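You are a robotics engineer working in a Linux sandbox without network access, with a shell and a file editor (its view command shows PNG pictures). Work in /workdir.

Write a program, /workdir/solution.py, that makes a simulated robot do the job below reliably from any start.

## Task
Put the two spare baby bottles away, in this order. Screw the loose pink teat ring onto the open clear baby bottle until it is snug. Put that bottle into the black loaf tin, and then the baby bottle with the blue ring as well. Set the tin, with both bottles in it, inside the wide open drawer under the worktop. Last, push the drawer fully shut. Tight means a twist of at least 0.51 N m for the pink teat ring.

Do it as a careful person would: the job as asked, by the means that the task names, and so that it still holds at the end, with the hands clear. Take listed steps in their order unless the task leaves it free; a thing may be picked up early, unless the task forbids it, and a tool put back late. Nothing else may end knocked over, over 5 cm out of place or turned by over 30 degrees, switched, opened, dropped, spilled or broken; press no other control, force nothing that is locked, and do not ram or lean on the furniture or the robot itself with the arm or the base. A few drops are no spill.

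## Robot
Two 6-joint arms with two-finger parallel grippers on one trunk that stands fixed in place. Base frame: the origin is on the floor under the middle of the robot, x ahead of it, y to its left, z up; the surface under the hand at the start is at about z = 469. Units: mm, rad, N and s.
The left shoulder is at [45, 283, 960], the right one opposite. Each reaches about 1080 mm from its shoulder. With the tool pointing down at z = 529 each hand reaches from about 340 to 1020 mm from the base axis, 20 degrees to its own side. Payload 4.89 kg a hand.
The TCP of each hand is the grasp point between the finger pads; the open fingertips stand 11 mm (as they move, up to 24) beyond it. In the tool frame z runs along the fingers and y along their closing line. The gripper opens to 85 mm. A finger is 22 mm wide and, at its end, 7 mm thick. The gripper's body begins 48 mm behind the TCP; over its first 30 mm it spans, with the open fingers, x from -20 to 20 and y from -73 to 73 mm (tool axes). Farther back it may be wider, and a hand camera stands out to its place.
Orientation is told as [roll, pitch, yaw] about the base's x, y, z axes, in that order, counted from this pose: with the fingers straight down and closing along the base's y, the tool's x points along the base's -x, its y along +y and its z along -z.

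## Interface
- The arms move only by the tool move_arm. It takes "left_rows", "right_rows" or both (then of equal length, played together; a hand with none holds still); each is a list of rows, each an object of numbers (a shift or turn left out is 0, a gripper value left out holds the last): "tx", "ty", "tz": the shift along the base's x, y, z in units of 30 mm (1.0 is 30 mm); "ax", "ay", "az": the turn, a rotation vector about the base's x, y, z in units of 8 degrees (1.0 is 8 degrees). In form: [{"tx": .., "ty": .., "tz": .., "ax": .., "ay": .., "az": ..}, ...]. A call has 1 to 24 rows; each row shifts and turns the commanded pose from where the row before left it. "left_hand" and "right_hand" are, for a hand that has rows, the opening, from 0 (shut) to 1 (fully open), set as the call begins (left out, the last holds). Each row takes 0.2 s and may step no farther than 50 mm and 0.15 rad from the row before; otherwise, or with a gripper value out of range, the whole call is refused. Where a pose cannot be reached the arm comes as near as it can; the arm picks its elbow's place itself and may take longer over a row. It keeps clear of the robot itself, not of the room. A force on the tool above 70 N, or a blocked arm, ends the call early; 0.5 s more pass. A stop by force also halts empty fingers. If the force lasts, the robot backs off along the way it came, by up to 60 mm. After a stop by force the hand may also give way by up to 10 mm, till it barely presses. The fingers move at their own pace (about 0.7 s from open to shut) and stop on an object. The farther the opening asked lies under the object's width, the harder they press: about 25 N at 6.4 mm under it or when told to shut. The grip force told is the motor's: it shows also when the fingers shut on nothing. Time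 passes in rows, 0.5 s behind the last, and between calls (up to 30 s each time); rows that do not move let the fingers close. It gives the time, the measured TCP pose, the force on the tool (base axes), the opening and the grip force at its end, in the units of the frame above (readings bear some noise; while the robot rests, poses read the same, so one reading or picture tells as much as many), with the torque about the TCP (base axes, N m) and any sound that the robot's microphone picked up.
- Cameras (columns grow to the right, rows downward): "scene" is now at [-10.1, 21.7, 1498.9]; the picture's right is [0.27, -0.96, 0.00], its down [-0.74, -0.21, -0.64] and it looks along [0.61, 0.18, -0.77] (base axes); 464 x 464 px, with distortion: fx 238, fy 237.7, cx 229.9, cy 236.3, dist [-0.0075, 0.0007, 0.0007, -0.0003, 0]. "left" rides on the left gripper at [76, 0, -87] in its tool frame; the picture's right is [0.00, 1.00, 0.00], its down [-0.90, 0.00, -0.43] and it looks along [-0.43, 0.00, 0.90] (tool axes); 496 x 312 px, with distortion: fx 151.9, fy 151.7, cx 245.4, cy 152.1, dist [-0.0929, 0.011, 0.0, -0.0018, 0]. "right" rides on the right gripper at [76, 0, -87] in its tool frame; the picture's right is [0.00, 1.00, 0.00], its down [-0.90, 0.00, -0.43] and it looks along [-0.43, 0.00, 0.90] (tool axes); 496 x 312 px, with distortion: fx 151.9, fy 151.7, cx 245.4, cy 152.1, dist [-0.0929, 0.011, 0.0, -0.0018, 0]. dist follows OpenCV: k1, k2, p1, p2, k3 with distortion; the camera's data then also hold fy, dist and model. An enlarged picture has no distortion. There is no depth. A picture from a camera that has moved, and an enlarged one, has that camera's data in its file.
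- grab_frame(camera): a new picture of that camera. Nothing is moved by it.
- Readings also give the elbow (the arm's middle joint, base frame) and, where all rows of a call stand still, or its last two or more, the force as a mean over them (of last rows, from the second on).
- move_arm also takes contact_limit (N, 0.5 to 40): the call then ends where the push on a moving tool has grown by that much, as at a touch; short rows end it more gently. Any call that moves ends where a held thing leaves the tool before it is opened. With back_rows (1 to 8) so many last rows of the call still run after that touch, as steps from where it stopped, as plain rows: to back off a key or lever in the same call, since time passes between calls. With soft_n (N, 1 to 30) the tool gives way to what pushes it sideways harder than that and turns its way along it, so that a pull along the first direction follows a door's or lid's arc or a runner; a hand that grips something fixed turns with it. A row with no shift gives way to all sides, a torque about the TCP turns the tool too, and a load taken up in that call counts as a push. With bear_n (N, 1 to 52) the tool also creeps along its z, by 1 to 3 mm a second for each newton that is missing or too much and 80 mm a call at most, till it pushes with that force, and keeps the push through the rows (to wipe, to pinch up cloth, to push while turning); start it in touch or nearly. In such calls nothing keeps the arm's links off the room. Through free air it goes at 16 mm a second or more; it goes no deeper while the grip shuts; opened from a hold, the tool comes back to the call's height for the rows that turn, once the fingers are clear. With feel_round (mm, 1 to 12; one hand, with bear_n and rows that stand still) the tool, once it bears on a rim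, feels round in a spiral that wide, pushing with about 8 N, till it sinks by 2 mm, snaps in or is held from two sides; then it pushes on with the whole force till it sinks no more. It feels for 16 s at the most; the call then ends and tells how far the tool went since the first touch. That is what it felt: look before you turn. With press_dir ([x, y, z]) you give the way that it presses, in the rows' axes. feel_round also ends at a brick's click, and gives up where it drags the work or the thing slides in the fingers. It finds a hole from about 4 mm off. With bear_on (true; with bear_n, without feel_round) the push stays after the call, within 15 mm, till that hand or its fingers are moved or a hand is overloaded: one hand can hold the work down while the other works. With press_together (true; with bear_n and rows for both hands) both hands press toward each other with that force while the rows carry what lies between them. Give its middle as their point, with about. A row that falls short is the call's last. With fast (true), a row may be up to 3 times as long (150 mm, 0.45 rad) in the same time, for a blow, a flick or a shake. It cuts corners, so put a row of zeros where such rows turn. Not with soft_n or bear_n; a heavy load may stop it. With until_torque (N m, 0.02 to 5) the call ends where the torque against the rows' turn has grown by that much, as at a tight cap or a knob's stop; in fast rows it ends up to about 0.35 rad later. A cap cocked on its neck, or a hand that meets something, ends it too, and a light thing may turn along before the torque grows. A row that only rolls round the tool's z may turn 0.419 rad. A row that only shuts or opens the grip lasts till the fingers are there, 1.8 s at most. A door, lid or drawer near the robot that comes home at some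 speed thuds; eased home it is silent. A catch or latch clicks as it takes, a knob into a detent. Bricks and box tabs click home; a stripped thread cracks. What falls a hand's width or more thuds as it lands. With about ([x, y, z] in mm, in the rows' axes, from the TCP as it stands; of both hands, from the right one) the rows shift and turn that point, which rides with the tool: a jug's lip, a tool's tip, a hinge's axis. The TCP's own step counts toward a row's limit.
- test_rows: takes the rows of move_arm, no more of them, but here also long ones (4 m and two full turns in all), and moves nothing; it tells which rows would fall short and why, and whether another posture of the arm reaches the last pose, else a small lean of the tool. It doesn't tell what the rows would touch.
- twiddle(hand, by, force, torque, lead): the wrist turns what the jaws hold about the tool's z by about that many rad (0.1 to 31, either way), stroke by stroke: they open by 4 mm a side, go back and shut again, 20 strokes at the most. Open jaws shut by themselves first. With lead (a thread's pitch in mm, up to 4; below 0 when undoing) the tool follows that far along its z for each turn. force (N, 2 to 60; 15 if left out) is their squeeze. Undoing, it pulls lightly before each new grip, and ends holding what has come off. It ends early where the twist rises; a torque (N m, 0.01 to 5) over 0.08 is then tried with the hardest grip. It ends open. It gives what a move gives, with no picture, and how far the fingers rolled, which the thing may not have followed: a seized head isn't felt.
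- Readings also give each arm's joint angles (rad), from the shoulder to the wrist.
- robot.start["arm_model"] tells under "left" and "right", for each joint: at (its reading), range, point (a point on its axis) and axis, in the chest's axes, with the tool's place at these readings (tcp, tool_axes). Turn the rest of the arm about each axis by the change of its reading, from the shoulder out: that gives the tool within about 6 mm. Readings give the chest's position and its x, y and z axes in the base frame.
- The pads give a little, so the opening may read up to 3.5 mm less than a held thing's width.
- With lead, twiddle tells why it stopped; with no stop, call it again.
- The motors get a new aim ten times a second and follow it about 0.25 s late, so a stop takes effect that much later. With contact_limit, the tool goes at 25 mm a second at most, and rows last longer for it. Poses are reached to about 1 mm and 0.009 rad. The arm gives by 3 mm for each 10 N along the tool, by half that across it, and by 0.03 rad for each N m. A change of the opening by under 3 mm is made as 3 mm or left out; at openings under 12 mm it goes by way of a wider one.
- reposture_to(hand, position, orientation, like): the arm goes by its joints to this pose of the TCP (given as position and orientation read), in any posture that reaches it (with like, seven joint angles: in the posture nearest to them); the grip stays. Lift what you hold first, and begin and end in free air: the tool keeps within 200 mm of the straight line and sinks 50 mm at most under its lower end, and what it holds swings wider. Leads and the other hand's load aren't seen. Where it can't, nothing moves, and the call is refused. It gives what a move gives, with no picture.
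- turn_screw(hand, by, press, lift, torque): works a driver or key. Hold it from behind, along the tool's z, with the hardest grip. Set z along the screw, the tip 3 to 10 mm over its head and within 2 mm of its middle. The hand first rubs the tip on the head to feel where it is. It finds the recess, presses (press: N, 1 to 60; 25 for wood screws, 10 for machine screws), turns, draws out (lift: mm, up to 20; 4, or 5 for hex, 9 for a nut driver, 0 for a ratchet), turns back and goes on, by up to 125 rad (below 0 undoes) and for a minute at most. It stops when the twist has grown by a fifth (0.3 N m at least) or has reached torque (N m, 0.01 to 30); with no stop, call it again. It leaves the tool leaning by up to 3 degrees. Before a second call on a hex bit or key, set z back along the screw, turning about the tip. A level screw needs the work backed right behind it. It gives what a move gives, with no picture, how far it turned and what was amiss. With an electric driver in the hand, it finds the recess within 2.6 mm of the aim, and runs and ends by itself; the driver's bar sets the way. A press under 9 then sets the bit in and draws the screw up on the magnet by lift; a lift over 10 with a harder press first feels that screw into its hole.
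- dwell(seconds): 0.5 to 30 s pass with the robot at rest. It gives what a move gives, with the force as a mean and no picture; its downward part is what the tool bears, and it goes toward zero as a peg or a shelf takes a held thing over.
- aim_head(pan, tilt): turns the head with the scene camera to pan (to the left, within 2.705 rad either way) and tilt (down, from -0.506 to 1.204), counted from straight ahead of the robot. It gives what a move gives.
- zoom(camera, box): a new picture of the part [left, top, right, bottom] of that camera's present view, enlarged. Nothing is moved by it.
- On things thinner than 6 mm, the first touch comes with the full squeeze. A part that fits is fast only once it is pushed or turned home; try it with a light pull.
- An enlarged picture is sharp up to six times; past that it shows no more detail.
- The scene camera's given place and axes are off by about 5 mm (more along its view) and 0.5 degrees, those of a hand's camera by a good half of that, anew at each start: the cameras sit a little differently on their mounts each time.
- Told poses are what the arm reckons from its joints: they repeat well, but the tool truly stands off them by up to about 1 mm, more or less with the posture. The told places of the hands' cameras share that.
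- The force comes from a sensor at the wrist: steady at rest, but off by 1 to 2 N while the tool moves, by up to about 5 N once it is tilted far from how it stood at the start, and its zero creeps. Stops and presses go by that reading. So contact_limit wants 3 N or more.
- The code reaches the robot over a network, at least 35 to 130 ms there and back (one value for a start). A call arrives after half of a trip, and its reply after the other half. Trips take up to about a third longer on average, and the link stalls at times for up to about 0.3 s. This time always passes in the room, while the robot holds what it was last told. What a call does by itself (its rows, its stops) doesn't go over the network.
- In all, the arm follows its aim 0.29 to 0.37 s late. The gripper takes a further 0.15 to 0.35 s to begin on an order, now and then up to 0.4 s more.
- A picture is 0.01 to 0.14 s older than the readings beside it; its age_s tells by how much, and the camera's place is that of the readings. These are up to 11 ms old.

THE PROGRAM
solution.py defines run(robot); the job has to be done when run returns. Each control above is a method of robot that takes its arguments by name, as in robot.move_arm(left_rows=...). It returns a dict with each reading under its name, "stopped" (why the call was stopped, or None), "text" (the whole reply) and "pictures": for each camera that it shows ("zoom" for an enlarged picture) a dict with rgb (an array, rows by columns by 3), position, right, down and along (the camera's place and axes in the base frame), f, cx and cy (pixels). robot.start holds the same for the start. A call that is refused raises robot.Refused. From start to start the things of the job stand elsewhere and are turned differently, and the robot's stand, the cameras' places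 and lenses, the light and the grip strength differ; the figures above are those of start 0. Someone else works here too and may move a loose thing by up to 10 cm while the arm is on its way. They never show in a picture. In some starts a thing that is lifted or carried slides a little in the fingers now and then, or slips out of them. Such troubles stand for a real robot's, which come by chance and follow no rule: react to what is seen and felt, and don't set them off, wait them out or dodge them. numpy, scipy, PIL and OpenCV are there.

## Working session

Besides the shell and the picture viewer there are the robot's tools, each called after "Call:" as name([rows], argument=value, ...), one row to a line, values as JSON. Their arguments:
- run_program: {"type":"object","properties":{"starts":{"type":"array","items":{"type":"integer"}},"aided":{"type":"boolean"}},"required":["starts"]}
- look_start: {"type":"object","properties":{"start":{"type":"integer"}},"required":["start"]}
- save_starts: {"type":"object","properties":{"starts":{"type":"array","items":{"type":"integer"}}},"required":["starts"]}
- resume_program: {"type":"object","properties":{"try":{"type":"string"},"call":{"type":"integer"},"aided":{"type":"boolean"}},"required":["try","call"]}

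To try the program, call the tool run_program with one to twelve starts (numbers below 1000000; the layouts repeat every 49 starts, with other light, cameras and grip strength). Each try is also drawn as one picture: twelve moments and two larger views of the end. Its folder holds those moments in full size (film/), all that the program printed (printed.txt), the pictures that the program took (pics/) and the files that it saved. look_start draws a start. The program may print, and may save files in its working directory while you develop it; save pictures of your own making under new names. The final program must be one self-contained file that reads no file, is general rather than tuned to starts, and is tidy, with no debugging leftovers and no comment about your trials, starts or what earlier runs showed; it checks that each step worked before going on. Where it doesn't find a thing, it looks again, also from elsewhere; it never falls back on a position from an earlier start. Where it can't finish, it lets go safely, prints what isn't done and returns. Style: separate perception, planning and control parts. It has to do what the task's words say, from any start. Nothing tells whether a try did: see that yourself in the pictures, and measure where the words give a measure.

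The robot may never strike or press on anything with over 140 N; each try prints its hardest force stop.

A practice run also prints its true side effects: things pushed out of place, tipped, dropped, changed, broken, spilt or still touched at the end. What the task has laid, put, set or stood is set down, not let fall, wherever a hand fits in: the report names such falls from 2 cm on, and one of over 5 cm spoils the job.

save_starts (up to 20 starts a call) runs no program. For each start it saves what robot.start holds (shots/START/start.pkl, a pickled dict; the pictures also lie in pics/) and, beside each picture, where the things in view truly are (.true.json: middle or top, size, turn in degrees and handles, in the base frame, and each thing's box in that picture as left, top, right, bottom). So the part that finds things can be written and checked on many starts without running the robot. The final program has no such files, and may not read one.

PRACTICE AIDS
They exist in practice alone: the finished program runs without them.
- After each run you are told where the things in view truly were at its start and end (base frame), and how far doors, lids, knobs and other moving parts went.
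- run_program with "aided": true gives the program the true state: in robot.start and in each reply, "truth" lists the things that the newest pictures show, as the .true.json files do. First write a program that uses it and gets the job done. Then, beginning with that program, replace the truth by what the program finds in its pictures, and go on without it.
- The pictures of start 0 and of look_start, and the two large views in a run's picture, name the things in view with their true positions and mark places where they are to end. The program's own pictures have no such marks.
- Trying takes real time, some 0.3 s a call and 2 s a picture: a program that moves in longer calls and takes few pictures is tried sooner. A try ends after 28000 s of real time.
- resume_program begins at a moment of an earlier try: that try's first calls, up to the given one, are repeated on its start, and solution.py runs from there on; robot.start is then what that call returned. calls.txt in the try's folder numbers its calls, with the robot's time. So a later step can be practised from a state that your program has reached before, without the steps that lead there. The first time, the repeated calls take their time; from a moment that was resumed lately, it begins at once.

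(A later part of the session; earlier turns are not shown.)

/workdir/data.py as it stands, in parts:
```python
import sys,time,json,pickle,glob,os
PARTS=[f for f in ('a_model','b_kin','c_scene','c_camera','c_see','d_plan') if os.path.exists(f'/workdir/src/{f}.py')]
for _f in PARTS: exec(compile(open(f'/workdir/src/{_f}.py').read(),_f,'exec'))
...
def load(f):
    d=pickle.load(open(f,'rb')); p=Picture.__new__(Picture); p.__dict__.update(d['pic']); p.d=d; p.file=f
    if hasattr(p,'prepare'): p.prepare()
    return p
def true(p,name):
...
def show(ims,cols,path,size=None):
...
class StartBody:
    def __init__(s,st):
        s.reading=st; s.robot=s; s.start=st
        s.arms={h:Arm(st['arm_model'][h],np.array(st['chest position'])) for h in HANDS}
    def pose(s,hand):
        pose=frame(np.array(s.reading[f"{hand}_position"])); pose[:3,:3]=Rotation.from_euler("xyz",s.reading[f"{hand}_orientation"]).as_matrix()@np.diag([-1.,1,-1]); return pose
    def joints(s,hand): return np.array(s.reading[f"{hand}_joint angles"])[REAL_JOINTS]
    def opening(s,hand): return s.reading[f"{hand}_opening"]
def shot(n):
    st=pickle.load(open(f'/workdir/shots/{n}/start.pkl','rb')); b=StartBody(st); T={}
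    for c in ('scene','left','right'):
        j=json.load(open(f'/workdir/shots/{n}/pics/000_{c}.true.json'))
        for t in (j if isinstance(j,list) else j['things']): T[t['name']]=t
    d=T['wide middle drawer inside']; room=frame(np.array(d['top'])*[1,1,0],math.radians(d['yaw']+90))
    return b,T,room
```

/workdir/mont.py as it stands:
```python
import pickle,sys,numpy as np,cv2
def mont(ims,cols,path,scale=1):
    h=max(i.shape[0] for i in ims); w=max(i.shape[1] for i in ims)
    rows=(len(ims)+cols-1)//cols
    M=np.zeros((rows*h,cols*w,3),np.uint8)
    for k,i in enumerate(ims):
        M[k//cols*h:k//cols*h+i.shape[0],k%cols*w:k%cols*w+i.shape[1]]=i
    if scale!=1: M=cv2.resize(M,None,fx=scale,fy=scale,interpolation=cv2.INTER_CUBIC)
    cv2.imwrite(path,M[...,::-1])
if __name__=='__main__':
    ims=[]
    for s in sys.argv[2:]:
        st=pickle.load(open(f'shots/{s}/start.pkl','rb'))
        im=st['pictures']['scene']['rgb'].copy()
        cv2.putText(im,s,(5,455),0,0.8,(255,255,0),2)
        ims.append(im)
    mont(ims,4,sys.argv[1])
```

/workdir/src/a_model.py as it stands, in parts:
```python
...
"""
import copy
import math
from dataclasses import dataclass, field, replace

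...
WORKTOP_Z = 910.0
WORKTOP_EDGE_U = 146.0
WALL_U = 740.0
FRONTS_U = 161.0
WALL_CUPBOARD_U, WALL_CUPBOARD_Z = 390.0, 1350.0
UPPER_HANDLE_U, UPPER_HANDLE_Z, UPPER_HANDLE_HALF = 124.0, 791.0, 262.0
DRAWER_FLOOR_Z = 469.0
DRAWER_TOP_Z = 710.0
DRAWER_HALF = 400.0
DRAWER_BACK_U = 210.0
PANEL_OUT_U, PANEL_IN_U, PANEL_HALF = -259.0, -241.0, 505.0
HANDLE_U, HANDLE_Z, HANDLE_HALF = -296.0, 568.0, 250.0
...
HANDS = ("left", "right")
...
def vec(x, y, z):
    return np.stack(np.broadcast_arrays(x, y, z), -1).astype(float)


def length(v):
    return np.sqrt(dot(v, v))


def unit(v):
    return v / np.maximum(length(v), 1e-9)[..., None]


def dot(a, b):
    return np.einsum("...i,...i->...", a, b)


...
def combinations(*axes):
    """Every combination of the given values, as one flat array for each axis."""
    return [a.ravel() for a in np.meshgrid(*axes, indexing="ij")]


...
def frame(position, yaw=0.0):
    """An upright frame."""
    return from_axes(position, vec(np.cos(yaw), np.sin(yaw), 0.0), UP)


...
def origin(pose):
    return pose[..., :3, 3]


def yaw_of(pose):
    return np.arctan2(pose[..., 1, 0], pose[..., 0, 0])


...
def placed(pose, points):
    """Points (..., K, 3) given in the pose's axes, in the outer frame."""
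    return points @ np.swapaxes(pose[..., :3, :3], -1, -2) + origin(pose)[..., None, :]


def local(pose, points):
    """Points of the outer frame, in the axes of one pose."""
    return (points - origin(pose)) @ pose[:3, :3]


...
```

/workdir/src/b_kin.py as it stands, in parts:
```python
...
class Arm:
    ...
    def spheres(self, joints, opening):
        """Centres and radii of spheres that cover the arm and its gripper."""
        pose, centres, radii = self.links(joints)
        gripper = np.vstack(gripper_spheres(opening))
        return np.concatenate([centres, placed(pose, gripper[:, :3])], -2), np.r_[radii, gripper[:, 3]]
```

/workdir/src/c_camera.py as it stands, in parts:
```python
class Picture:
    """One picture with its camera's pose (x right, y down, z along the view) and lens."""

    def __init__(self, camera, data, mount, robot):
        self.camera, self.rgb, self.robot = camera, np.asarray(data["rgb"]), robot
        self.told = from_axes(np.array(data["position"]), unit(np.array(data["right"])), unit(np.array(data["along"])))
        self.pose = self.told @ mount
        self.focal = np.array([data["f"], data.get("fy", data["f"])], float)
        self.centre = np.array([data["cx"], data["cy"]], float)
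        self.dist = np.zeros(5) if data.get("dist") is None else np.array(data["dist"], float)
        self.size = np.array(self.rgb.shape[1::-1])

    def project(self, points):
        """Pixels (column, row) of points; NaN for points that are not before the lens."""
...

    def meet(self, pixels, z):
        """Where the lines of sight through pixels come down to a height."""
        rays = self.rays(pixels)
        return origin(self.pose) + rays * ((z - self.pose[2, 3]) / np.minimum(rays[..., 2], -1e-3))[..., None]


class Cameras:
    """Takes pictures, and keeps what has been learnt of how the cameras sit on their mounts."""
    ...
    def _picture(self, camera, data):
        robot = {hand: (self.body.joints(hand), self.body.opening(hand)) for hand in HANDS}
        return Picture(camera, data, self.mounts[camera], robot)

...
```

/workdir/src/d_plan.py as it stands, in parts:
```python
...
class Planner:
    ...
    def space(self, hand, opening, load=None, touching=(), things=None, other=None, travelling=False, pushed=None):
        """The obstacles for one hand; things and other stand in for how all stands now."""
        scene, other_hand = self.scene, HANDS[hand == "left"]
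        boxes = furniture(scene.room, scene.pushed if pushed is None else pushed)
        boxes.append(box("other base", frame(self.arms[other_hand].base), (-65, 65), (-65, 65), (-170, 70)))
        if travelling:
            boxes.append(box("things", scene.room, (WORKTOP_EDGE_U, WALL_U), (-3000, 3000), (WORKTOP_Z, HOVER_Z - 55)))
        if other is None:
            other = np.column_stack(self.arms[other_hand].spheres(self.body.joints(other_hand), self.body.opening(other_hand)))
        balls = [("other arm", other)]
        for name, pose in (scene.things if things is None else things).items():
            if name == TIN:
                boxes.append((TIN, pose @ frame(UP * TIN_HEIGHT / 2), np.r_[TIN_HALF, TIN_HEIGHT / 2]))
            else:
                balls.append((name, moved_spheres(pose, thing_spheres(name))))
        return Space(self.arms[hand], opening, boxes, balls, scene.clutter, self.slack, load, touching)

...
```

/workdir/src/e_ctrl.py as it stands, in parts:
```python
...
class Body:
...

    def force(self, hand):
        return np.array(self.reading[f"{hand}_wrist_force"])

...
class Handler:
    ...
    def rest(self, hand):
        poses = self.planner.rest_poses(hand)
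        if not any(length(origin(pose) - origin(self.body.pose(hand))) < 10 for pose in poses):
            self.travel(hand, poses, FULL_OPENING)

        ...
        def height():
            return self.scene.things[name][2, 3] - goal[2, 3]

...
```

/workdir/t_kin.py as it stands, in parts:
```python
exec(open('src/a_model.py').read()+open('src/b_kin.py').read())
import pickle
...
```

View /workdir/view/a.png

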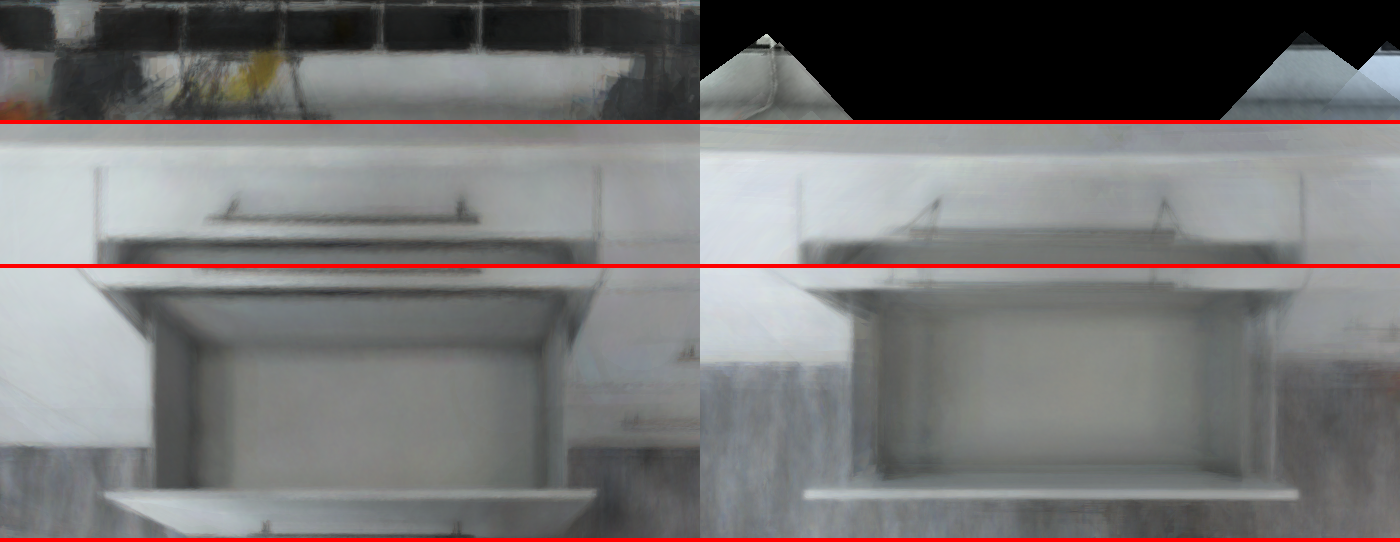

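```bash
cd /workdir; cp src/c_camera.py src/_c_camera_v1.py; python3 - <<'E'
s=open('src/c_camera.py').read()
s=s.replace('''    def __init__(self, camera, data, mount, robot):
        self.camera, self.rgb, self.robot = camera, np.asarray(data["rgb"]), robot
''','''    def __init__(self, camera, data, mount, blockers):
        self.camera, self.rgb, self.blockers = camera, np.asarray(data["rgb"]), blockers
''')
s=s.replace('''        self.size = np.array(self.rgb.shape[1::-1])
''','''        self.size = np.array(self.rgb.shape[1::-1])
        self._tones = {}
''')
s=s.replace('''    def meet(self, pixels, z):
        """Where the lines of sight through pixels come down to a height."""
        rays = self.rays(pixels)
        return origin(self.pose) + rays * ((z - self.pose[2, 3]) / np.minimum(rays[..., 2], -1e-3))[..., None]
''','''    def scale_at(self, point):
        """Pixels to a millimetre at a point."""
        return self.focal[0] / max(local(self.pose, point)[2], 30.0)

    def tone(self, weights, blur):
        """A weighted sum of the colours' logarithms; its differences do not depend on light or colour cast."""
        key = (weights, round(blur, 1))
        if key not in self._tones:
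            smooth = cv2.GaussianBlur(self.rgb.astype(np.float32), (0, 0), key[1])
            self._tones[key] = np.log(smooth + 10.0) @ np.float32(weights)
        return self._tones[key]

    def depths(self, spheres):
        """For every fourth pixel, how far the view is free of the spheres."""
        rays = self.rays(np.stack(np.meshgrid(*(np.arange(0, n + 4, 4) for n in self.size)), -1))
        toward, radii = spheres[:, :3] - origin(self.pose), spheres[:, 3]
        ahead = rays @ toward.T
        hit = (dot(toward, toward) - ahead ** 2 < radii ** 2) & (ahead > 0) & (length(toward) > radii + 12)
        return np.where(hit, ahead, np.inf).min(-1, initial=np.inf)

    @functools.cached_property
    def free_depths(self):
        return self.depths(self.blockers)

    def shows(self, points, pixels):
        """Which of the points, given with their pixels, lie in the picture and are not hidden."""
        inside = ((pixels > 1) & (pixels < self.size - 2)).all(-1)
        cell = np.where(inside[..., None], pixels / 4 + 0.5, 0).astype(int)
        return inside & (self.free_depths[cell[..., 1], cell[..., 0]] > length(points - origin(self.pose)))
''')
s=s.replace('''        robot = {hand: (self.body.joints(hand), self.body.opening(hand)) for hand in HANDS}
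        return Picture(camera, data, self.mounts[camera], robot)''','''        return Picture(camera, data, self.mounts[camera], np.vstack([self.body.spheres(hand) for hand in HANDS]))''')
open('src/c_camera.py','w').write(s)
s=open('src/a_model.py').read()
s=s.replace("import copy\n","import copy\nimport functools\n")
open('src/a_model.py','w').write(s)
s=open('src/e_ctrl.py').read()
s=s.replace('''    def force(self, hand):''','''    def spheres(self, hand):
        return np.column_stack(self.arms[hand].spheres(self.joints(hand), self.opening(hand)))

    def force(self, hand):''')
open('src/e_ctrl.py','w').write(s)
s=open('src/d_plan.py').read()
s=s.replace("other = np.column_stack(self.arms[other_hand].spheres(self.body.joints(other_hand), self.body.opening(other_hand)))","other = self.body.spheres(other_hand)")
open('src/d_plan.py','w').write(s)
s=open('data.py').read()
s=s.replace("    if hasattr(p,'prepare'): p.prepare()\n","""    p._tones={}
    if not hasattr(p,'blockers'): p.blockers=np.vstack([np.column_stack(ARMS[h].spheres(*p.robot[h])) for h in HANDS])
""")
s=s.replace("def shot(n):","    def spheres(s,hand): return np.column_stack(s.arms[hand].spheres(s.joints(hand),s.opening(hand)))\ndef shot(n):")
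s+="ARMS=shot(0)[0].arms\n"
s=s.replace("'c_camera','c_see'","'c_camera','c_fit','c_see'")
open('data.py','w').write(s)
E
grep -n "class \|def " fake.py | head -30
cat > t_v1.py <<'E'
from data import *
ims=[]
def over(p):
    m=np.isfinite(cv2.resize(np.minimum(p.free_depths,1e9).astype(np.float32),None,fx=4,fy=4,interpolation=cv2.INTER_NEAREST)[2:2+p.size[1],2:2+p.size[0]]*1e30)
    im=p.rgb.copy(); im[m]=im[m]*0.7+np.array([70,0,0]); return im
import warnings; warnings.simplefilter('ignore')
for f in ('016_start54/p005_survey','016_start66/p004_head','016_start54/p006_survey','016_start81/p009_inspect_openbottle','016_start67/p019_sight','015_start7/p010_sight','015_start0/p034_inspect_loaftin','016_start54/p051_held_pinkbottle'):
    ims.append(over(load('runs/'+f+'.pkl')))
show(ims,4,'a.png',400)
E
python3 t_v1.py
```

```text
4:def true_clutter(room):
7:def layout(s):
14:class Robot:
15:    class Refused(Exception): pass
16:    def __init__(s,n,jit):
20:    def reply(s,stopped=None,text=''):
25:    def over(s,p): return (np.abs(local(s.T[TIN],origin(p))[:2])<TIN_HALF).all()
26:    def floor(s,n):
31:    def jaws(s,h,g):
38:    def move_arm(s,**a):
57:    def disturb(s):
62:    def twiddle(s,hand,**a):
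66:class Sighting:
68:class Eyes:
69:    def __init__(s,body): s.w=body.robot; s.scene=Scene(s.w.room,true_clutter(s.w.room))
70:    def update(s,n): s.scene.things[n]=s.w.T[n].copy()
71:    def survey(s,handler,missing):
74:    def watch(s,besides=()):
77:    def inspect(s,n,h): s.update(n)
78:    def sight(s,n,h): return Sighting(origin(s.w.T[n]).copy())
79:    def calibrate(s,*a): pass
81:def take(self,hand,name,grip,space_now,*a):
84:def sim(n,jit=0):
```

View /workdir/view/a.png

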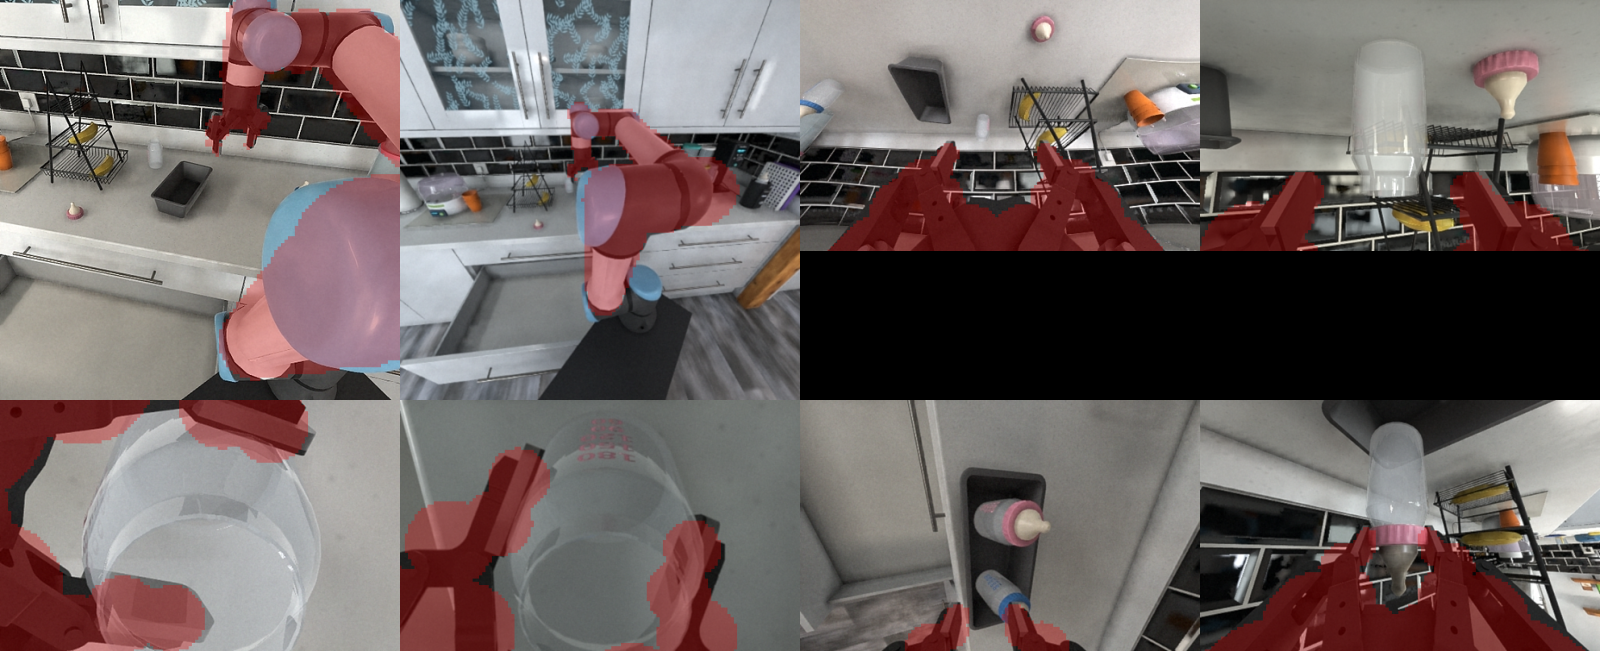

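```bash
cd /workdir; sed -i 's/toward, radii = spheres\[:, :3\] - origin(self.pose), spheres\[:, 3\]/toward, radii = spheres[:, :3] - origin(self.pose), spheres[:, 3] * 1.2/' src/c_camera.py
cat > src/c_fit.py <<'E'
# Tones: weights of red, green and blue. Patterns: weights of the left, the middle and the right of an edge.
LIGHT, PINKISH, BLUISH, MILKY = (1 / 3, 1 / 3, 1 / 3), (1.0, -2.0, 1.0), (-1.0, 0.0, 1.0), (-0.7, 0.3, 1.4)
STEP, DROP, DARK_LINE, BRIGHT_LINE = (1, 0, -1), (-1, 0, 1), (1, -2, 1), (-1, 2, -1)


@dataclass
class Edge:
    """A line (N, K, 3) that N trial poses would show, and the contrast that is expected across it."""
    points: np.ndarray
    tone: tuple
    pattern: tuple
    usual: float               # the contrast that counts half
    weight: float = 1.0


def evidence(picture, edges, reach):
    """For each trial pose, how well its edges match the picture (up to 1) and what share of them is in view."""
    match = seen = whole = 0.0
    for edge in edges:
        pixels = picture.project(edge.points).astype(np.float32)
        steps, middles = np.diff(pixels, axis=1), (pixels[:, 1:] + pixels[:, :-1]) / 2
        points = (edge.points[:, 1:] + edge.points[:, :-1]) / 2
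        shown = picture.shows(points, middles)
        left = np.nan_to_num(steps[..., ::-1] * np.float32([reach, -reach]) / (length(steps)[..., None] + 1e-6))
        tone, middles = picture.tone(edge.tone, 0.5 * reach), np.nan_to_num(middles)
        contrast = sum(weight * cv2.remap(tone, middles + side * left, None, cv2.INTER_LINEAR, borderMode=cv2.BORDER_REPLICATE)
                       for side, weight in zip((1, 0, -1), edge.pattern) if weight)
        spans = edge.weight * length(np.cross(np.diff(edge.points, axis=1), unit(points - origin(picture.pose))))
        match += (spans * shown * contrast / (np.abs(contrast) + edge.usual)).sum(1)
        seen += (spans * shown).sum(1)
        whole += spans.sum(1)
    return match / whole, seen / whole


def refine(score, start, spread, rounds=6, count=160):
    """Values near the start that score best, found by drawing ever closer round the best of each round."""
    random, middle, shape = np.random.default_rng(0), np.asarray(start, float), np.diag(np.square(spread))
    for _ in range(rounds):
        trials = random.multivariate_normal(middle, shape, count)
        trials[0] = middle
        best = trials[np.argsort(-score(trials))[:count // 10]]
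        middle, shape = best.mean(0), 0.1 * shape + 1.2 * np.cov(best.T)
    return middle


def peaks(score, trials, apart, count):
    """The trials that score best, no two of them closer than given in every value."""
    values = np.concatenate([score(trials[start:start + 2000]) for start in range(0, len(trials), 2000)])
    best = []
    while len(best) < count and np.isfinite(values).any():
        best.append(trials[np.argmax(values)])
        values[(np.abs(trials - best[-1]) < apart).all(1)] = -np.inf
    return best


def poses_at(values, z):
    """Upright frames from rows of x, y and perhaps yaw."""
    values = np.asarray(values)
    return frame(vec(values[..., 0], values[..., 1], z), values[..., 2] if values.shape[-1] > 2 else 0.0)


# ---- the room

ROOM_LINES = (
    ((WALL_U, -900, UPSTAND_Z), (WALL_U, 700, UPSTAND_Z), STEP, 0.4, 0.6),
    ((WORKTOP_EDGE_U, -700, WORKTOP_Z - 2), (WORKTOP_EDGE_U, 700, WORKTOP_Z - 2), STEP, 0.1, 0.5),
    ((FRONTS_U, PANEL_HALF, DRAWER_TOP_Z), (FRONTS_U, -PANEL_HALF, DRAWER_TOP_Z), STEP, 0.2, 1.0),
    ((FRONTS_U, -PANEL_HALF, DRAWER_TOP_Z), (FRONTS_U, -PANEL_HALF, 850), DARK_LINE, 0.2, 3.0),
    ((FRONTS_U, PANEL_HALF, DRAWER_TOP_Z), (FRONTS_U, PANEL_HALF, 850), DARK_LINE, 0.2, 3.0),
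    ((UPPER_HANDLE_U, -UPPER_HANDLE_HALF, UPPER_HANDLE_Z), (UPPER_HANDLE_U, UPPER_HANDLE_HALF, UPPER_HANDLE_Z), DARK_LINE, 0.3, 1.5),
    ((PANEL_IN_U, -PANEL_HALF, DRAWER_TOP_Z), (PANEL_IN_U, PANEL_HALF, DRAWER_TOP_Z), STEP, 0.15, 1.0),
    ((PANEL_OUT_U, PANEL_HALF, DRAWER_TOP_Z), (PANEL_OUT_U, -PANEL_HALF, DRAWER_TOP_Z), STEP, 0.15, 1.0),
    ((FRONTS_U, -DRAWER_HALF, DRAWER_SIDE_Z), (PANEL_IN_U, -DRAWER_HALF, DRAWER_SIDE_Z), STEP, 0.15, 1.0),
    ((PANEL_IN_U, DRAWER_HALF, DRAWER_SIDE_Z), (FRONTS_U, DRAWER_HALF, DRAWER_SIDE_Z), STEP, 0.15, 1.0),
)


def room_match(picture, rooms, reach):
    """How well the kitchen's lines fit a picture, for each of the trial room frames."""
    edges = [Edge(placed(rooms, np.linspace(a, b, 3 + int(math.dist(a, b) / (25 * reach)))), LIGHT, *rest) for a, b, *rest in ROOM_LINES]
    return evidence(picture, edges, reach)[0]


def find_room(pictures):
    """The room frame that fits the whole pictures best, and how well."""
    def score(reach):
        return lambda values: np.mean([room_match(picture, poses_at(values, 0.0), reach) for picture in pictures], 0)

    ahead, aside, yaw = combinations(np.arange(380.0, 800.0, 20.0), np.arange(-500.0, 501.0, 50.0), np.radians(np.arange(-66, 67, 3.0)))
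    trials = np.c_[ahead * np.cos(yaw) - aside * np.sin(yaw), ahead * np.sin(yaw) + aside * np.cos(yaw), yaw]
    found = np.array([refine(score(2.5), peak, (25, 25, 0.03)) for peak in peaks(score(4.0), trials, (60, 60, 0.1), 4)])
    best = refine(score(1.4), found[np.argmax(score(2.0)(found))], (5, 5, 0.008))
    return poses_at(best, 0.0), score(1.4)(best[None])[0]


def find_mount(picture, room):
    """The small shift and turn of a camera on its mount with which its picture fits the room."""
    spread = np.array([5.0, 5.0, 8.0, 0.009, 0.009, 0.009])

    def mounts(values):
        poses = frame(values[..., :3])
        poses[..., :3, :3] = Rotation.from_rotvec(values[..., 3:]).as_matrix()
        return poses

    def score(values):
        rooms = picture.pose @ np.linalg.inv(picture.told @ mounts(values)) @ room
        return room_match(picture, rooms, 1.4) - 0.002 * dot(values / spread, values / spread)

    return mounts(refine(score, np.zeros(6), spread * 1.3, rounds=12, count=300))


E
python3 - <<'E'
s=open('/workdir/src/a_model.py').read()
s=s.replace("WALL_U = 740.0\n","WALL_U, UPSTAND_Z = 740.0, 1012.0\n").replace("DRAWER_TOP_Z = 710.0\n","DRAWER_TOP_Z, DRAWER_SIDE_Z = 710.0, 690.0\n").replace("-241.0, 505.0","-241.0, 500.0")
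open('/workdir/src/a_model.py','w').write(s)
E
cat > t_lines.py <<'E'
from data import *
# per line: best offset (in two axes across it) over many starts with the true room
S=[shot(n) for n in range(0,52)]
P=[(Cameras(b).plain,room) for b,T,room in S]
for a,b,*rest in ROOM_LINES:
    d=np.abs(np.subtract(a,b))>1; axes=[k for k in range(3) if not d[k]]
    o1,o2=combinations(np.arange(-24,25,2.),np.arange(-24,25,2.)); off=np.zeros((len(o1),3)); off[:,axes[0]]=o1; off[:,axes[1]]=o2
    sc={}
    for k in ('scene','left','right'):
        sc[k]=np.mean([evidence(c[k],[Edge(placed(room@frame(off),np.linspace(a,b,20)),LIGHT,*rest)],1.4)[0] for c,room in P],0)
    tot=sum(sc.values()); j=np.argmax(tot); z=len(o1)//2
    print(a,b,'best',off[j],[round(float(sc[k][j]),2) for k in sc],'at0',[round(float(sc[k][z]),2) for k in sc],'max',[round(float(sc[k].max()),2) for k in sc])
E
time python3 t_lines.py
```

```text
(740.0, -900, 1012.0) (740.0, 700, 1012.0) best [4. 0. 6.] [0.35, 0.02, 0.02] at0 [0.28, 0.02, 0.02] max [0.35, 0.02, 0.03]
(146.0, -700, 908.0) (146.0, 700, 908.0) best [-6.  0.  8.] [0.46, 0.48, 0.37] at0 [0.41, 0.48, 0.41] max [0.47, 0.48, 0.42]
(161.0, 500.0, 710.0) (161.0, -500.0, 710.0) best [-4.  0. 10.] [0.59, 0.35, 0.23] at0 [0.49, 0.34, 0.25] max [0.59, 0.36, 0.31]
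(161.0, -500.0, 710.0) (161.0, -500.0, 850) best [-4.  0.  0.] [0.02, 0.16, 0.24] at0 [0.07, 0.08, 0.19] max [0.13, 0.16, 0.25]
(161.0, 500.0, 710.0) (161.0, 500.0, 850) best [0. 2. 0.] [0.11, 0.18, 0.08] at0 [0.11, 0.17, 0.08] max [0.12, 0.2, 0.08]
(124.0, -262.0, 791.0) (124.0, 262.0, 791.0) best [-2.  0.  2.] [0.2, 0.36, 0.24] at0 [0.21, 0.33, 0.22] max [0.24, 0.38, 0.26]
(-241.0, -500.0, 710.0) (-241.0, 500.0, 710.0) best [-2.  0.  0.] [0.39, 0.48, 0.47] at0 [0.39, 0.46, 0.47] max [0.4, 0.49, 0.49]
(-259.0, 500.0, 710.0) (-259.0, -500.0, 710.0) best [-4.  0. -6.] [0.17, 0.59, 0.51] at0 [0.15, 0.53, 0.47] max [0.19, 0.59, 0.52]
(161.0, -400.0, 690.0) (-241.0, -400.0, 690.0) best [  0. -24.  12.] [0.21, 0.09, 0.08] at0 [0.17, 0.17, -0.2] max [0.24, 0.34, 0.11]
(-241.0, 400.0, 690.0) (161.0, 400.0, 690.0) best [  0.  20. -24.] [0.49, 0.53, 0.01] at0 [0.44, 0.35, 0.0] max [0.49, 0.54, 0.51]
real	0m9.629s
user	0m8.616s
sys	0m1.042s
```

```bash
cd /workdir; sed -i 's/740.0, 1012.0/740.0, 1014.0/' src/a_model.py; cat > t_room.py <<'E'
from data import *
import sys
E=[]
for n in range(int(sys.argv[1]),52,2):
    b,T,room=shot(n); c=Cameras(b); t=time.time()
    r,s=find_room(c.first); t1=time.time()-t
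    m=find_mount(c.plain['scene'],r)
    e=np.linalg.inv(room)@r
    E.append([e[0,3],e[1,3],math.degrees(yaw_of(e)),s,t1,time.time()-t-t1]); pickle.dump((r,m),open(f'shots/{n}/fit.pkl','wb'))
    if abs(e[0,3])>5 or abs(e[1,3])>10 or s<0.2: print(n,np.round(E[-1],2))
E=np.array(E); print('mean',E.mean(0).round(2),'sd',E.std(0).round(2),'min',E.min(0).round(2),'max',E.max(0).round(2))
E
export OMP_NUM_THREADS=1; python3 t_room.py 0 & python3 t_room.py 1; wait
```

```text
5 [ 3.11 12.9  -0.03  0.22  2.51  0.25]
11 [-0.22 13.84 -0.65  0.31  2.93  0.3 ]
25 [-5.84 -2.07 -0.16  0.37  2.9   0.3 ]
31 [-0.37 10.17 -0.21  0.41  3.02  0.23]
41 [-6.23 -1.31 -0.28  0.37  2.98  0.22]
45 [-6.57  9.02  0.37  0.36  2.94  0.3 ]
mean [-1.21  2.24 -0.08  0.33  2.74  0.26] sd [2.86 5.15 0.21 0.06 0.25 0.04] min [-6.57 -6.36 -0.65  0.22  1.93  0.17] max [ 4.76 13.84  0.37  0.44  3.04  0.32]
6 [18.25 -8.53  0.33  0.16  2.33  0.18]
18 [ 5.31 -9.12 -0.21  0.22  2.75  0.27]
22 [6.000e-02 2.888e+01 2.000e-02 2.900e-01 3.010e+00 3.000e-01]
30 [-1.4  13.25 -0.45  0.4   2.99  0.21]
32 [6.71 5.88 0.32 0.25 2.63 0.29]
36 [ 0.26 17.31 -0.59  0.2   2.84  0.29]
40 [  1.12 -33.31  -0.22   0.27   2.94   0.25]
48 [-2.31 12.14 -0.23  0.42  2.82  0.24]
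mean [ 0.74  2.74 -0.12  0.33  2.74  0.26] sd [ 4.4  10.53  0.23  0.07  0.26  0.03] min [ -4.28 -33.31  -0.59   0.16   1.93   0.18] max [18.25 28.88  0.39  0.42  3.08  0.31]
```

```bash
cd /workdir; cat > t_v1.py <<'E'
from data import *
ims=[]
for n in (6,40):
    b,T,room=shot(n); c=Cameras(b); r,m=pickle.load(open(f'shots/{n}/fit.pkl','rb'))
    for k in ('scene','left','right'):
        p=c.plain[k]; im=p.rgb.copy()
        for a,bb,*_ in ROOM_LINES:
            for q in p.project(placed(room,np.linspace(a,bb,12))):
                if np.isfinite(q).all() and np.abs(q).max()<2000: cv2.circle(im,tuple(int(x) for x in np.rint(q)),1,(255,0,0),-1)
        ims.append(im[:312] if k!='scene' else im[40:352])
show(ims,3,'a.png')
E
python3 t_v1.py
```

```text
(no output)
```

View /workdir/view/a.png

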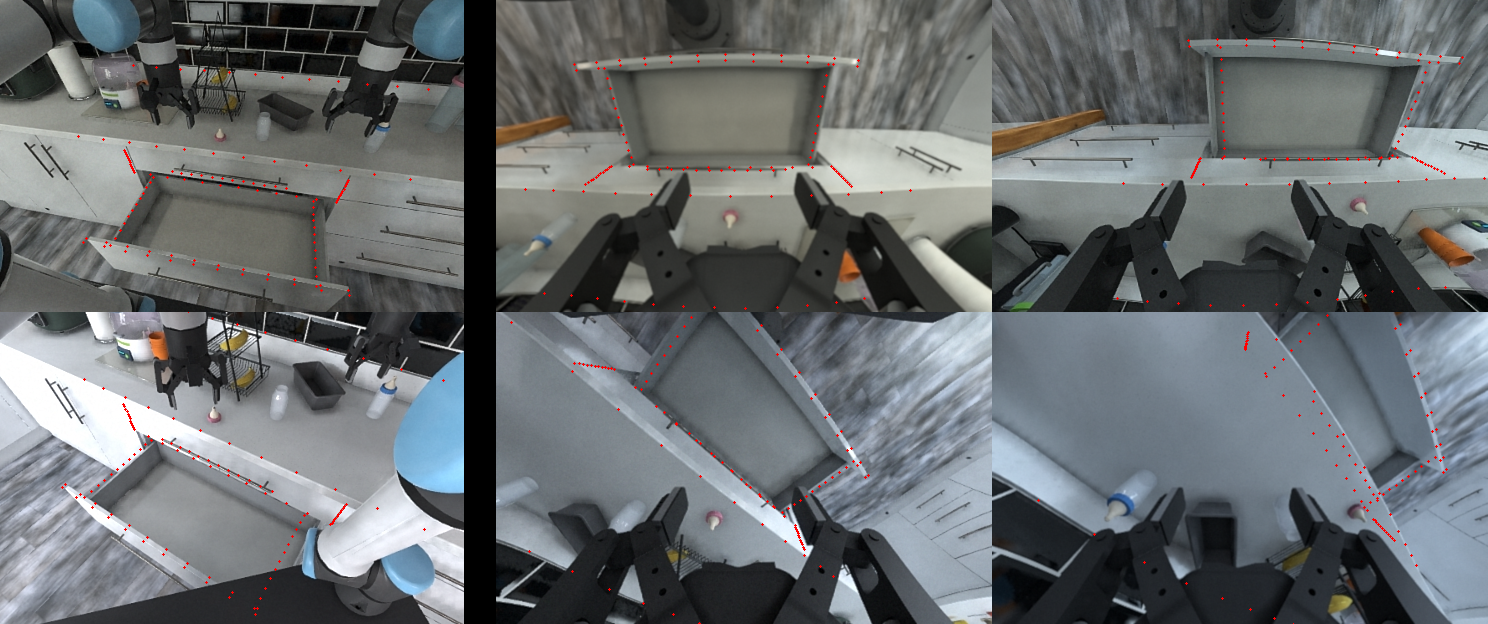

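```bash
cd /workdir; cat > t_lines.py <<'E'
from data import *
S=[shot(n) for n in range(0,52)]
P=[(Cameras(b).plain,room) for b,T,room in S]
L=[((FRONTS_U-40,-420,680),(PANEL_IN_U,-420,680),STEP,.15,1),((PANEL_IN_U,420,680),(FRONTS_U-40,420,680),STEP,.15,1),
((FRONTS_U-40,-420,680),(PANEL_IN_U,-420,680),BRIGHT_LINE,.15,1),((PANEL_IN_U,420,680),(FRONTS_U-40,420,680),BRIGHT_LINE,.15,1),
((-256,-500,710),(-244,-500,710),STEP,.15,1),((-244,500,710),(-256,500,710),STEP,.15,1),
((-259,-500,450),(-259,-500,700),STEP,.15,1),((-259,500,700),(-259,500,450),STEP,.15,1),
((HANDLE_U,-250,568),(HANDLE_U,250,568),DARK_LINE,.3,1),
((161,-190,791),(126,-190,791),DARK_LINE,.3,1),((161,190,791),(126,190,791),DARK_LINE,.3,1),
((161,-500,730),(161,-500,850),DARK_LINE,.1,1),((161,500,730),(161,500,850),DARK_LINE,.1,1),
((161,-500,200),(161,-500,700),DARK_LINE,.1,1),((161,500,200),(161,500,700),DARK_LINE,.1,1),
]
for a,b,*rest in L:
    d=np.abs(np.subtract(a,b))>1; axes=[k for k in range(3) if not d[k]]
    o1,o2=combinations(np.arange(-42,43,3.),np.arange(-42,43,3.)); off=np.zeros((len(o1),3)); off[:,axes[0]]=o1; off[:,axes[1]]=o2
    sc={}
    for k in ('scene','left','right'):
        sc[k]=np.mean([evidence(c[k],[Edge(placed(room@frame(off),np.linspace(a,b,10)),LIGHT,*rest)],1.4)[0] for c,room in P],0)
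    tot=sum(sc.values()); j=np.argmax(tot); z=len(o1)//2
    print(a,b,rest[0],'best',off[j],[round(float(sc[k][j]),2) for k in sc],'at0',[round(float(sc[k][z]),2) for k in sc],'max',[round(float(sc[k].max()),2) for k in sc])
E
time python3 t_lines.py
```

```text
(121.0, -420, 680) (-241.0, -420, 680) (1, 0, -1) best [  0. -15. -42.] [0.19, 0.44, 0.21] at0 [0.18, -0.14, -0.03] max [0.29, 0.44, 0.42]
(-241.0, 420, 680) (121.0, 420, 680) (1, 0, -1) best [  0.  15. -42.] [0.48, 0.6, 0.23] at0 [0.38, 0.48, -0.05] max [0.53, 0.61, 0.62]
(121.0, -420, 680) (-241.0, -420, 680) (-1, 2, -1) best [  0. -36. -24.] [-0.02, 0.01, 0.31] at0 [-0.04, 0.03, -0.06] max [0.14, 0.3, 0.35]
(-241.0, 420, 680) (121.0, 420, 680) (-1, 2, -1) best [  0.  27. -42.] [0.23, 0.31, 0.06] at0 [0.24, 0.23, 0.01] max [0.26, 0.32, 0.34]
(-256, -500, 710) (-244, -500, 710) (1, 0, -1) best [ 0.  3. -3.] [0.45, 0.5, 0.6] at0 [0.33, 0.46, 0.58] max [0.47, 0.51, 0.61]
(-244, 500, 710) (-256, 500, 710) (1, 0, -1) best [ 0. -9.  3.] [0.34, 0.49, 0.47] at0 [0.26, 0.31, 0.42] max [0.34, 0.49, 0.48]
(-259, -500, 450) (-259, -500, 700) (1, 0, -1) best [42. 42.  0.] [-0.01, 0.26, 0.33] at0 [0.32, -0.26, -0.17] max [0.42, 0.27, 0.33]
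(-259, 500, 700) (-259, 500, 450) (1, 0, -1) best [-15. -39.   0.] [0.27, 0.03, 0.07] at0 [0.3, -0.24, -0.2] max [0.32, 0.27, 0.21]
(-296.0, -250, 568) (-296.0, 250, 568) (1, -2, 1) best [0. 0. 9.] [0.12, 0.1, 0.07] at0 [0.09, 0.08, 0.11] max [0.15, 0.1, 0.16]
(161, -190, 791) (126, -190, 791) (1, -2, 1) best [  0. -36.   0.] [0.12, 0.28, 0.33] at0 [0.0, -0.01, -0.01] max [0.2, 0.3, 0.4]
(161, 190, 791) (126, 190, 791) (1, -2, 1) best [ 0. 33. -3.] [0.12, 0.31, 0.28] at0 [0.01, -0.01, -0.04] max [0.22, 0.31, 0.28]
(161, -500, 730) (161, -500, 850) (1, -2, 1) best [-3.  0.  0.] [0.04, 0.25, 0.34] at0 [0.08, 0.14, 0.27] max [0.17, 0.25, 0.35]
(161, 500, 730) (161, 500, 850) (1, -2, 1) best [0. 3. 0.] [0.14, 0.25, 0.13] at0 [0.13, 0.25, 0.12] max [0.17, 0.27, 0.13]
(161, -500, 200) (161, -500, 700) (1, -2, 1) best [3. 6. 0.] [0.1, 0.11, 0.22] at0 [-0.04, 0.11, 0.13] max [0.15, 0.15, 0.23]
(161, 500, 200) (161, 500, 700) (1, -2, 1) best [12.  9.  0.] [0.07, 0.21, 0.15] at0 [0.02, 0.09, 0.03] max [0.11, 0.21, 0.17]
real	0m10.372s
user	0m9.223s
sys	0m0.898s
```

```bash
cd /workdir; python3 - <<'E'
s=open('t_lines.py').read()
a=s.index('L=['); b=s.index('for a,b,*rest in L')
s=s[:a]+"L=[((FRONTS_U-40,-435,620),(PANEL_IN_U,-435,620),STEP,.15,1),((PANEL_IN_U,435,620),(FRONTS_U-40,435,620),STEP,.15,1),((FRONTS_U-40,-445,620),(PANEL_IN_U,-445,620),BRIGHT_LINE,.15,1),((PANEL_IN_U,445,620),(FRONTS_U-40,445,620),BRIGHT_LINE,.15,1)]\n"+s[b:]
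open('t_lines.py','w').write(s)
E
python3 t_lines.py
```

```text
(121.0, -435, 620) (-241.0, -435, 620) (1, 0, -1) best [  0. -21. -12.] [0.25, 0.46, 0.47] at0 [0.2, 0.16, 0.18] max [0.29, 0.47, 0.47]
(-241.0, 435, 620) (121.0, 435, 620) (1, 0, -1) best [  0.  24. -15.] [0.5, 0.64, 0.66] at0 [0.13, 0.24, 0.62] max [0.54, 0.65, 0.67]
(121.0, -445, 620) (-241.0, -445, 620) (-1, 2, -1) best [  0. -21.  -9.] [0.1, 0.34, 0.42] at0 [-0.05, -0.2, -0.01] max [0.14, 0.34, 0.42]
(-241.0, 445, 620) (121.0, 445, 620) (-1, 2, -1) best [  0.  24. -15.] [0.16, 0.28, 0.37] at0 [-0.29, -0.27, 0.23] max [0.27, 0.35, 0.37]
```

```bash
cd /workdir; python3 - <<'E'
s=open('/workdir/src/a_model.py').read()
s=s.replace("710.0, 690.0","710.0, 607.0").replace("DRAWER_HALF = 400.0","DRAWER_HALF = 457.0").replace("-241.0, 500.0","-241.0, 497.0")
open('/workdir/src/a_model.py','w').write(s)
s=open('/workdir/src/c_fit.py').read()
a=s.index('ROOM_LINES = ('); 
s=s[:a]+'''def mirrored(*lines):
    """Lines on the left half of the drawer, and their twins on the right half."""
    return list(lines) + [((b[0], -b[1], b[2]), (a[0], -a[1], a[2]), *rest) for a, b, *rest in lines]


# From, to, pattern, usual contrast, weight. A step is lighter on the left of its way.
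ROOM_LINES = mirrored(
    ((WALL_U, 0, UPSTAND_Z), (WALL_U, 800, UPSTAND_Z), STEP, 0.4, 0.6),
    ((WORKTOP_EDGE_U, 0, WORKTOP_Z - 1), (WORKTOP_EDGE_U, 700, WORKTOP_Z - 1), STEP, 0.1, 0.5),
    ((FRONTS_U, PANEL_HALF, DRAWER_TOP_Z + 3), (FRONTS_U, 0, DRAWER_TOP_Z + 3), STEP, 0.2, 1.0),
    ((FRONTS_U, PANEL_HALF + 3, DRAWER_TOP_Z + 15), (FRONTS_U, PANEL_HALF + 3, 850), DARK_LINE, 0.1, 2.0),
    ((UPPER_HANDLE_U, 0, UPPER_HANDLE_Z), (UPPER_HANDLE_U, UPPER_HANDLE_HALF, UPPER_HANDLE_Z), DARK_LINE, 0.3, 1.5),
    ((UPPER_HANDLE_U, 224, UPPER_HANDLE_Z), (FRONTS_U, 224, UPPER_HANDLE_Z), DARK_LINE, 0.3, 4.0),
    ((PANEL_IN_U, 0, DRAWER_TOP_Z), (PANEL_IN_U, PANEL_HALF, DRAWER_TOP_Z), STEP, 0.15, 1.0),
    ((PANEL_IN_U, PANEL_HALF - 3, DRAWER_TOP_Z), (PANEL_OUT_U, PANEL_HALF - 3, DRAWER_TOP_Z), STEP, 0.15, 6.0),
    ((PANEL_OUT_U, PANEL_HALF, DRAWER_TOP_Z), (PANEL_OUT_U, 0, DRAWER_TOP_Z), STEP, 0.15, 1.0),
    ((PANEL_IN_U, DRAWER_HALF, DRAWER_SIDE_Z), (UPPER_HANDLE_U, DRAWER_HALF, DRAWER_SIDE_Z), STEP, 0.15, 1.0),
)
MOUNT_SPREAD = np.array([5.0, 5.0, 8.0, 0.009, 0.009, 0.009])


def room_match(picture, rooms, reach):
    """How well the kitchen's lines fit a picture, for each of the trial room frames."""
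    edges = [Edge(placed(rooms, np.linspace(a, b, 2 + int(math.dist(a, b) / (30 * reach)))), LIGHT, *rest) for a, b, *rest in ROOM_LINES]
    return evidence(picture, edges, reach)[0]


def mounts_at(values):
    mounts = frame(values[..., :3])
    mounts[..., :3, :3] = Rotation.from_rotvec(values[..., 3:]).as_matrix()
    return mounts


def find_mount(picture, room):
    """The small shift and turn of a camera on its mount with which its picture fits the room, and how well."""
    spread = MOUNT_SPREAD * (0.6 if picture.camera in HANDS else 1.0)

    def score(reach):
        return lambda values: (room_match(picture, picture.pose @ np.linalg.inv(picture.told @ mounts_at(values)) @ room, reach)
                               - 0.002 * dot(values / spread, values / spread))

    best = refine(score(1.4), refine(score(2.5), np.zeros(6), spread * 1.5, 5, 300), spread * 0.5, 8, 300)
    return mounts_at(best), score(1.4)(best[None])[0]


def find_room(pictures):
    """The room frame that fits the whole pictures best, and how well; the hands' cameras have the last word."""
    def score(reach, chosen=pictures):
        return lambda values: np.mean([room_match(picture, poses_at(values, 0.0), reach) for picture in chosen], 0)

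    ahead, aside, yaw = combinations(np.arange(380.0, 800.0, 20.0), np.arange(-500.0, 501.0, 50.0), np.radians(np.arange(-66, 67, 3.0)))
    trials = np.c_[ahead * np.cos(yaw) - aside * np.sin(yaw), ahead * np.sin(yaw) + aside * np.cos(yaw), yaw]
    found = np.array([refine(score(2.5), peak, (25, 25, 0.03)) for peak in peaks(score(4.0), trials, (60, 60, 0.1), 4)])
    best = found[np.argmax(score(2.5)(found))]
    exact = score(1.6, [picture for picture in pictures if picture.camera in HANDS])
    best = refine(exact, best, (8, 8, 0.008))
    return poses_at(best, 0.0), exact(best[None])[0]


'''
open('/workdir/src/c_fit.py','w').write(s)
s=open('t_room.py').read()
s=s.replace("m=find_mount(c.plain['scene'],r)","m,ms=find_mount(c.plain['scene'],r)").replace("s,t1,","s,ms,t1,").replace("abs(e[0,3])>5","abs(e[0,3])>6")
open('t_room.py','w').write(s)
E
export OMP_NUM_THREADS=1; python3 t_room.py 0 & python3 t_room.py 1; wait
```

```text
37 [-7.01 -2.17 -0.06  0.43  0.57  2.81  0.3 ]
mean [-2.4  -2.55 -0.02  0.42  0.53  2.89  0.27] sd [2.07 2.12 0.18 0.06 0.06 0.26 0.04] min [-7.01 -5.26 -0.56  0.24  0.35  1.95  0.19] max [2.04 3.21 0.41 0.5  0.6  3.35 0.34]
32 [ 7.85 -2.42  0.6   0.33  0.34  2.31  0.18]
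mean [-0.84 -1.08 -0.07  0.41  0.52  2.93  0.28] sd [2.91 2.84 0.19 0.07 0.06 0.24 0.04] min [-5.83 -5.46 -0.43  0.25  0.34  2.23  0.18] max [7.85 5.36 0.6  0.51 0.6  3.22 0.37]
```

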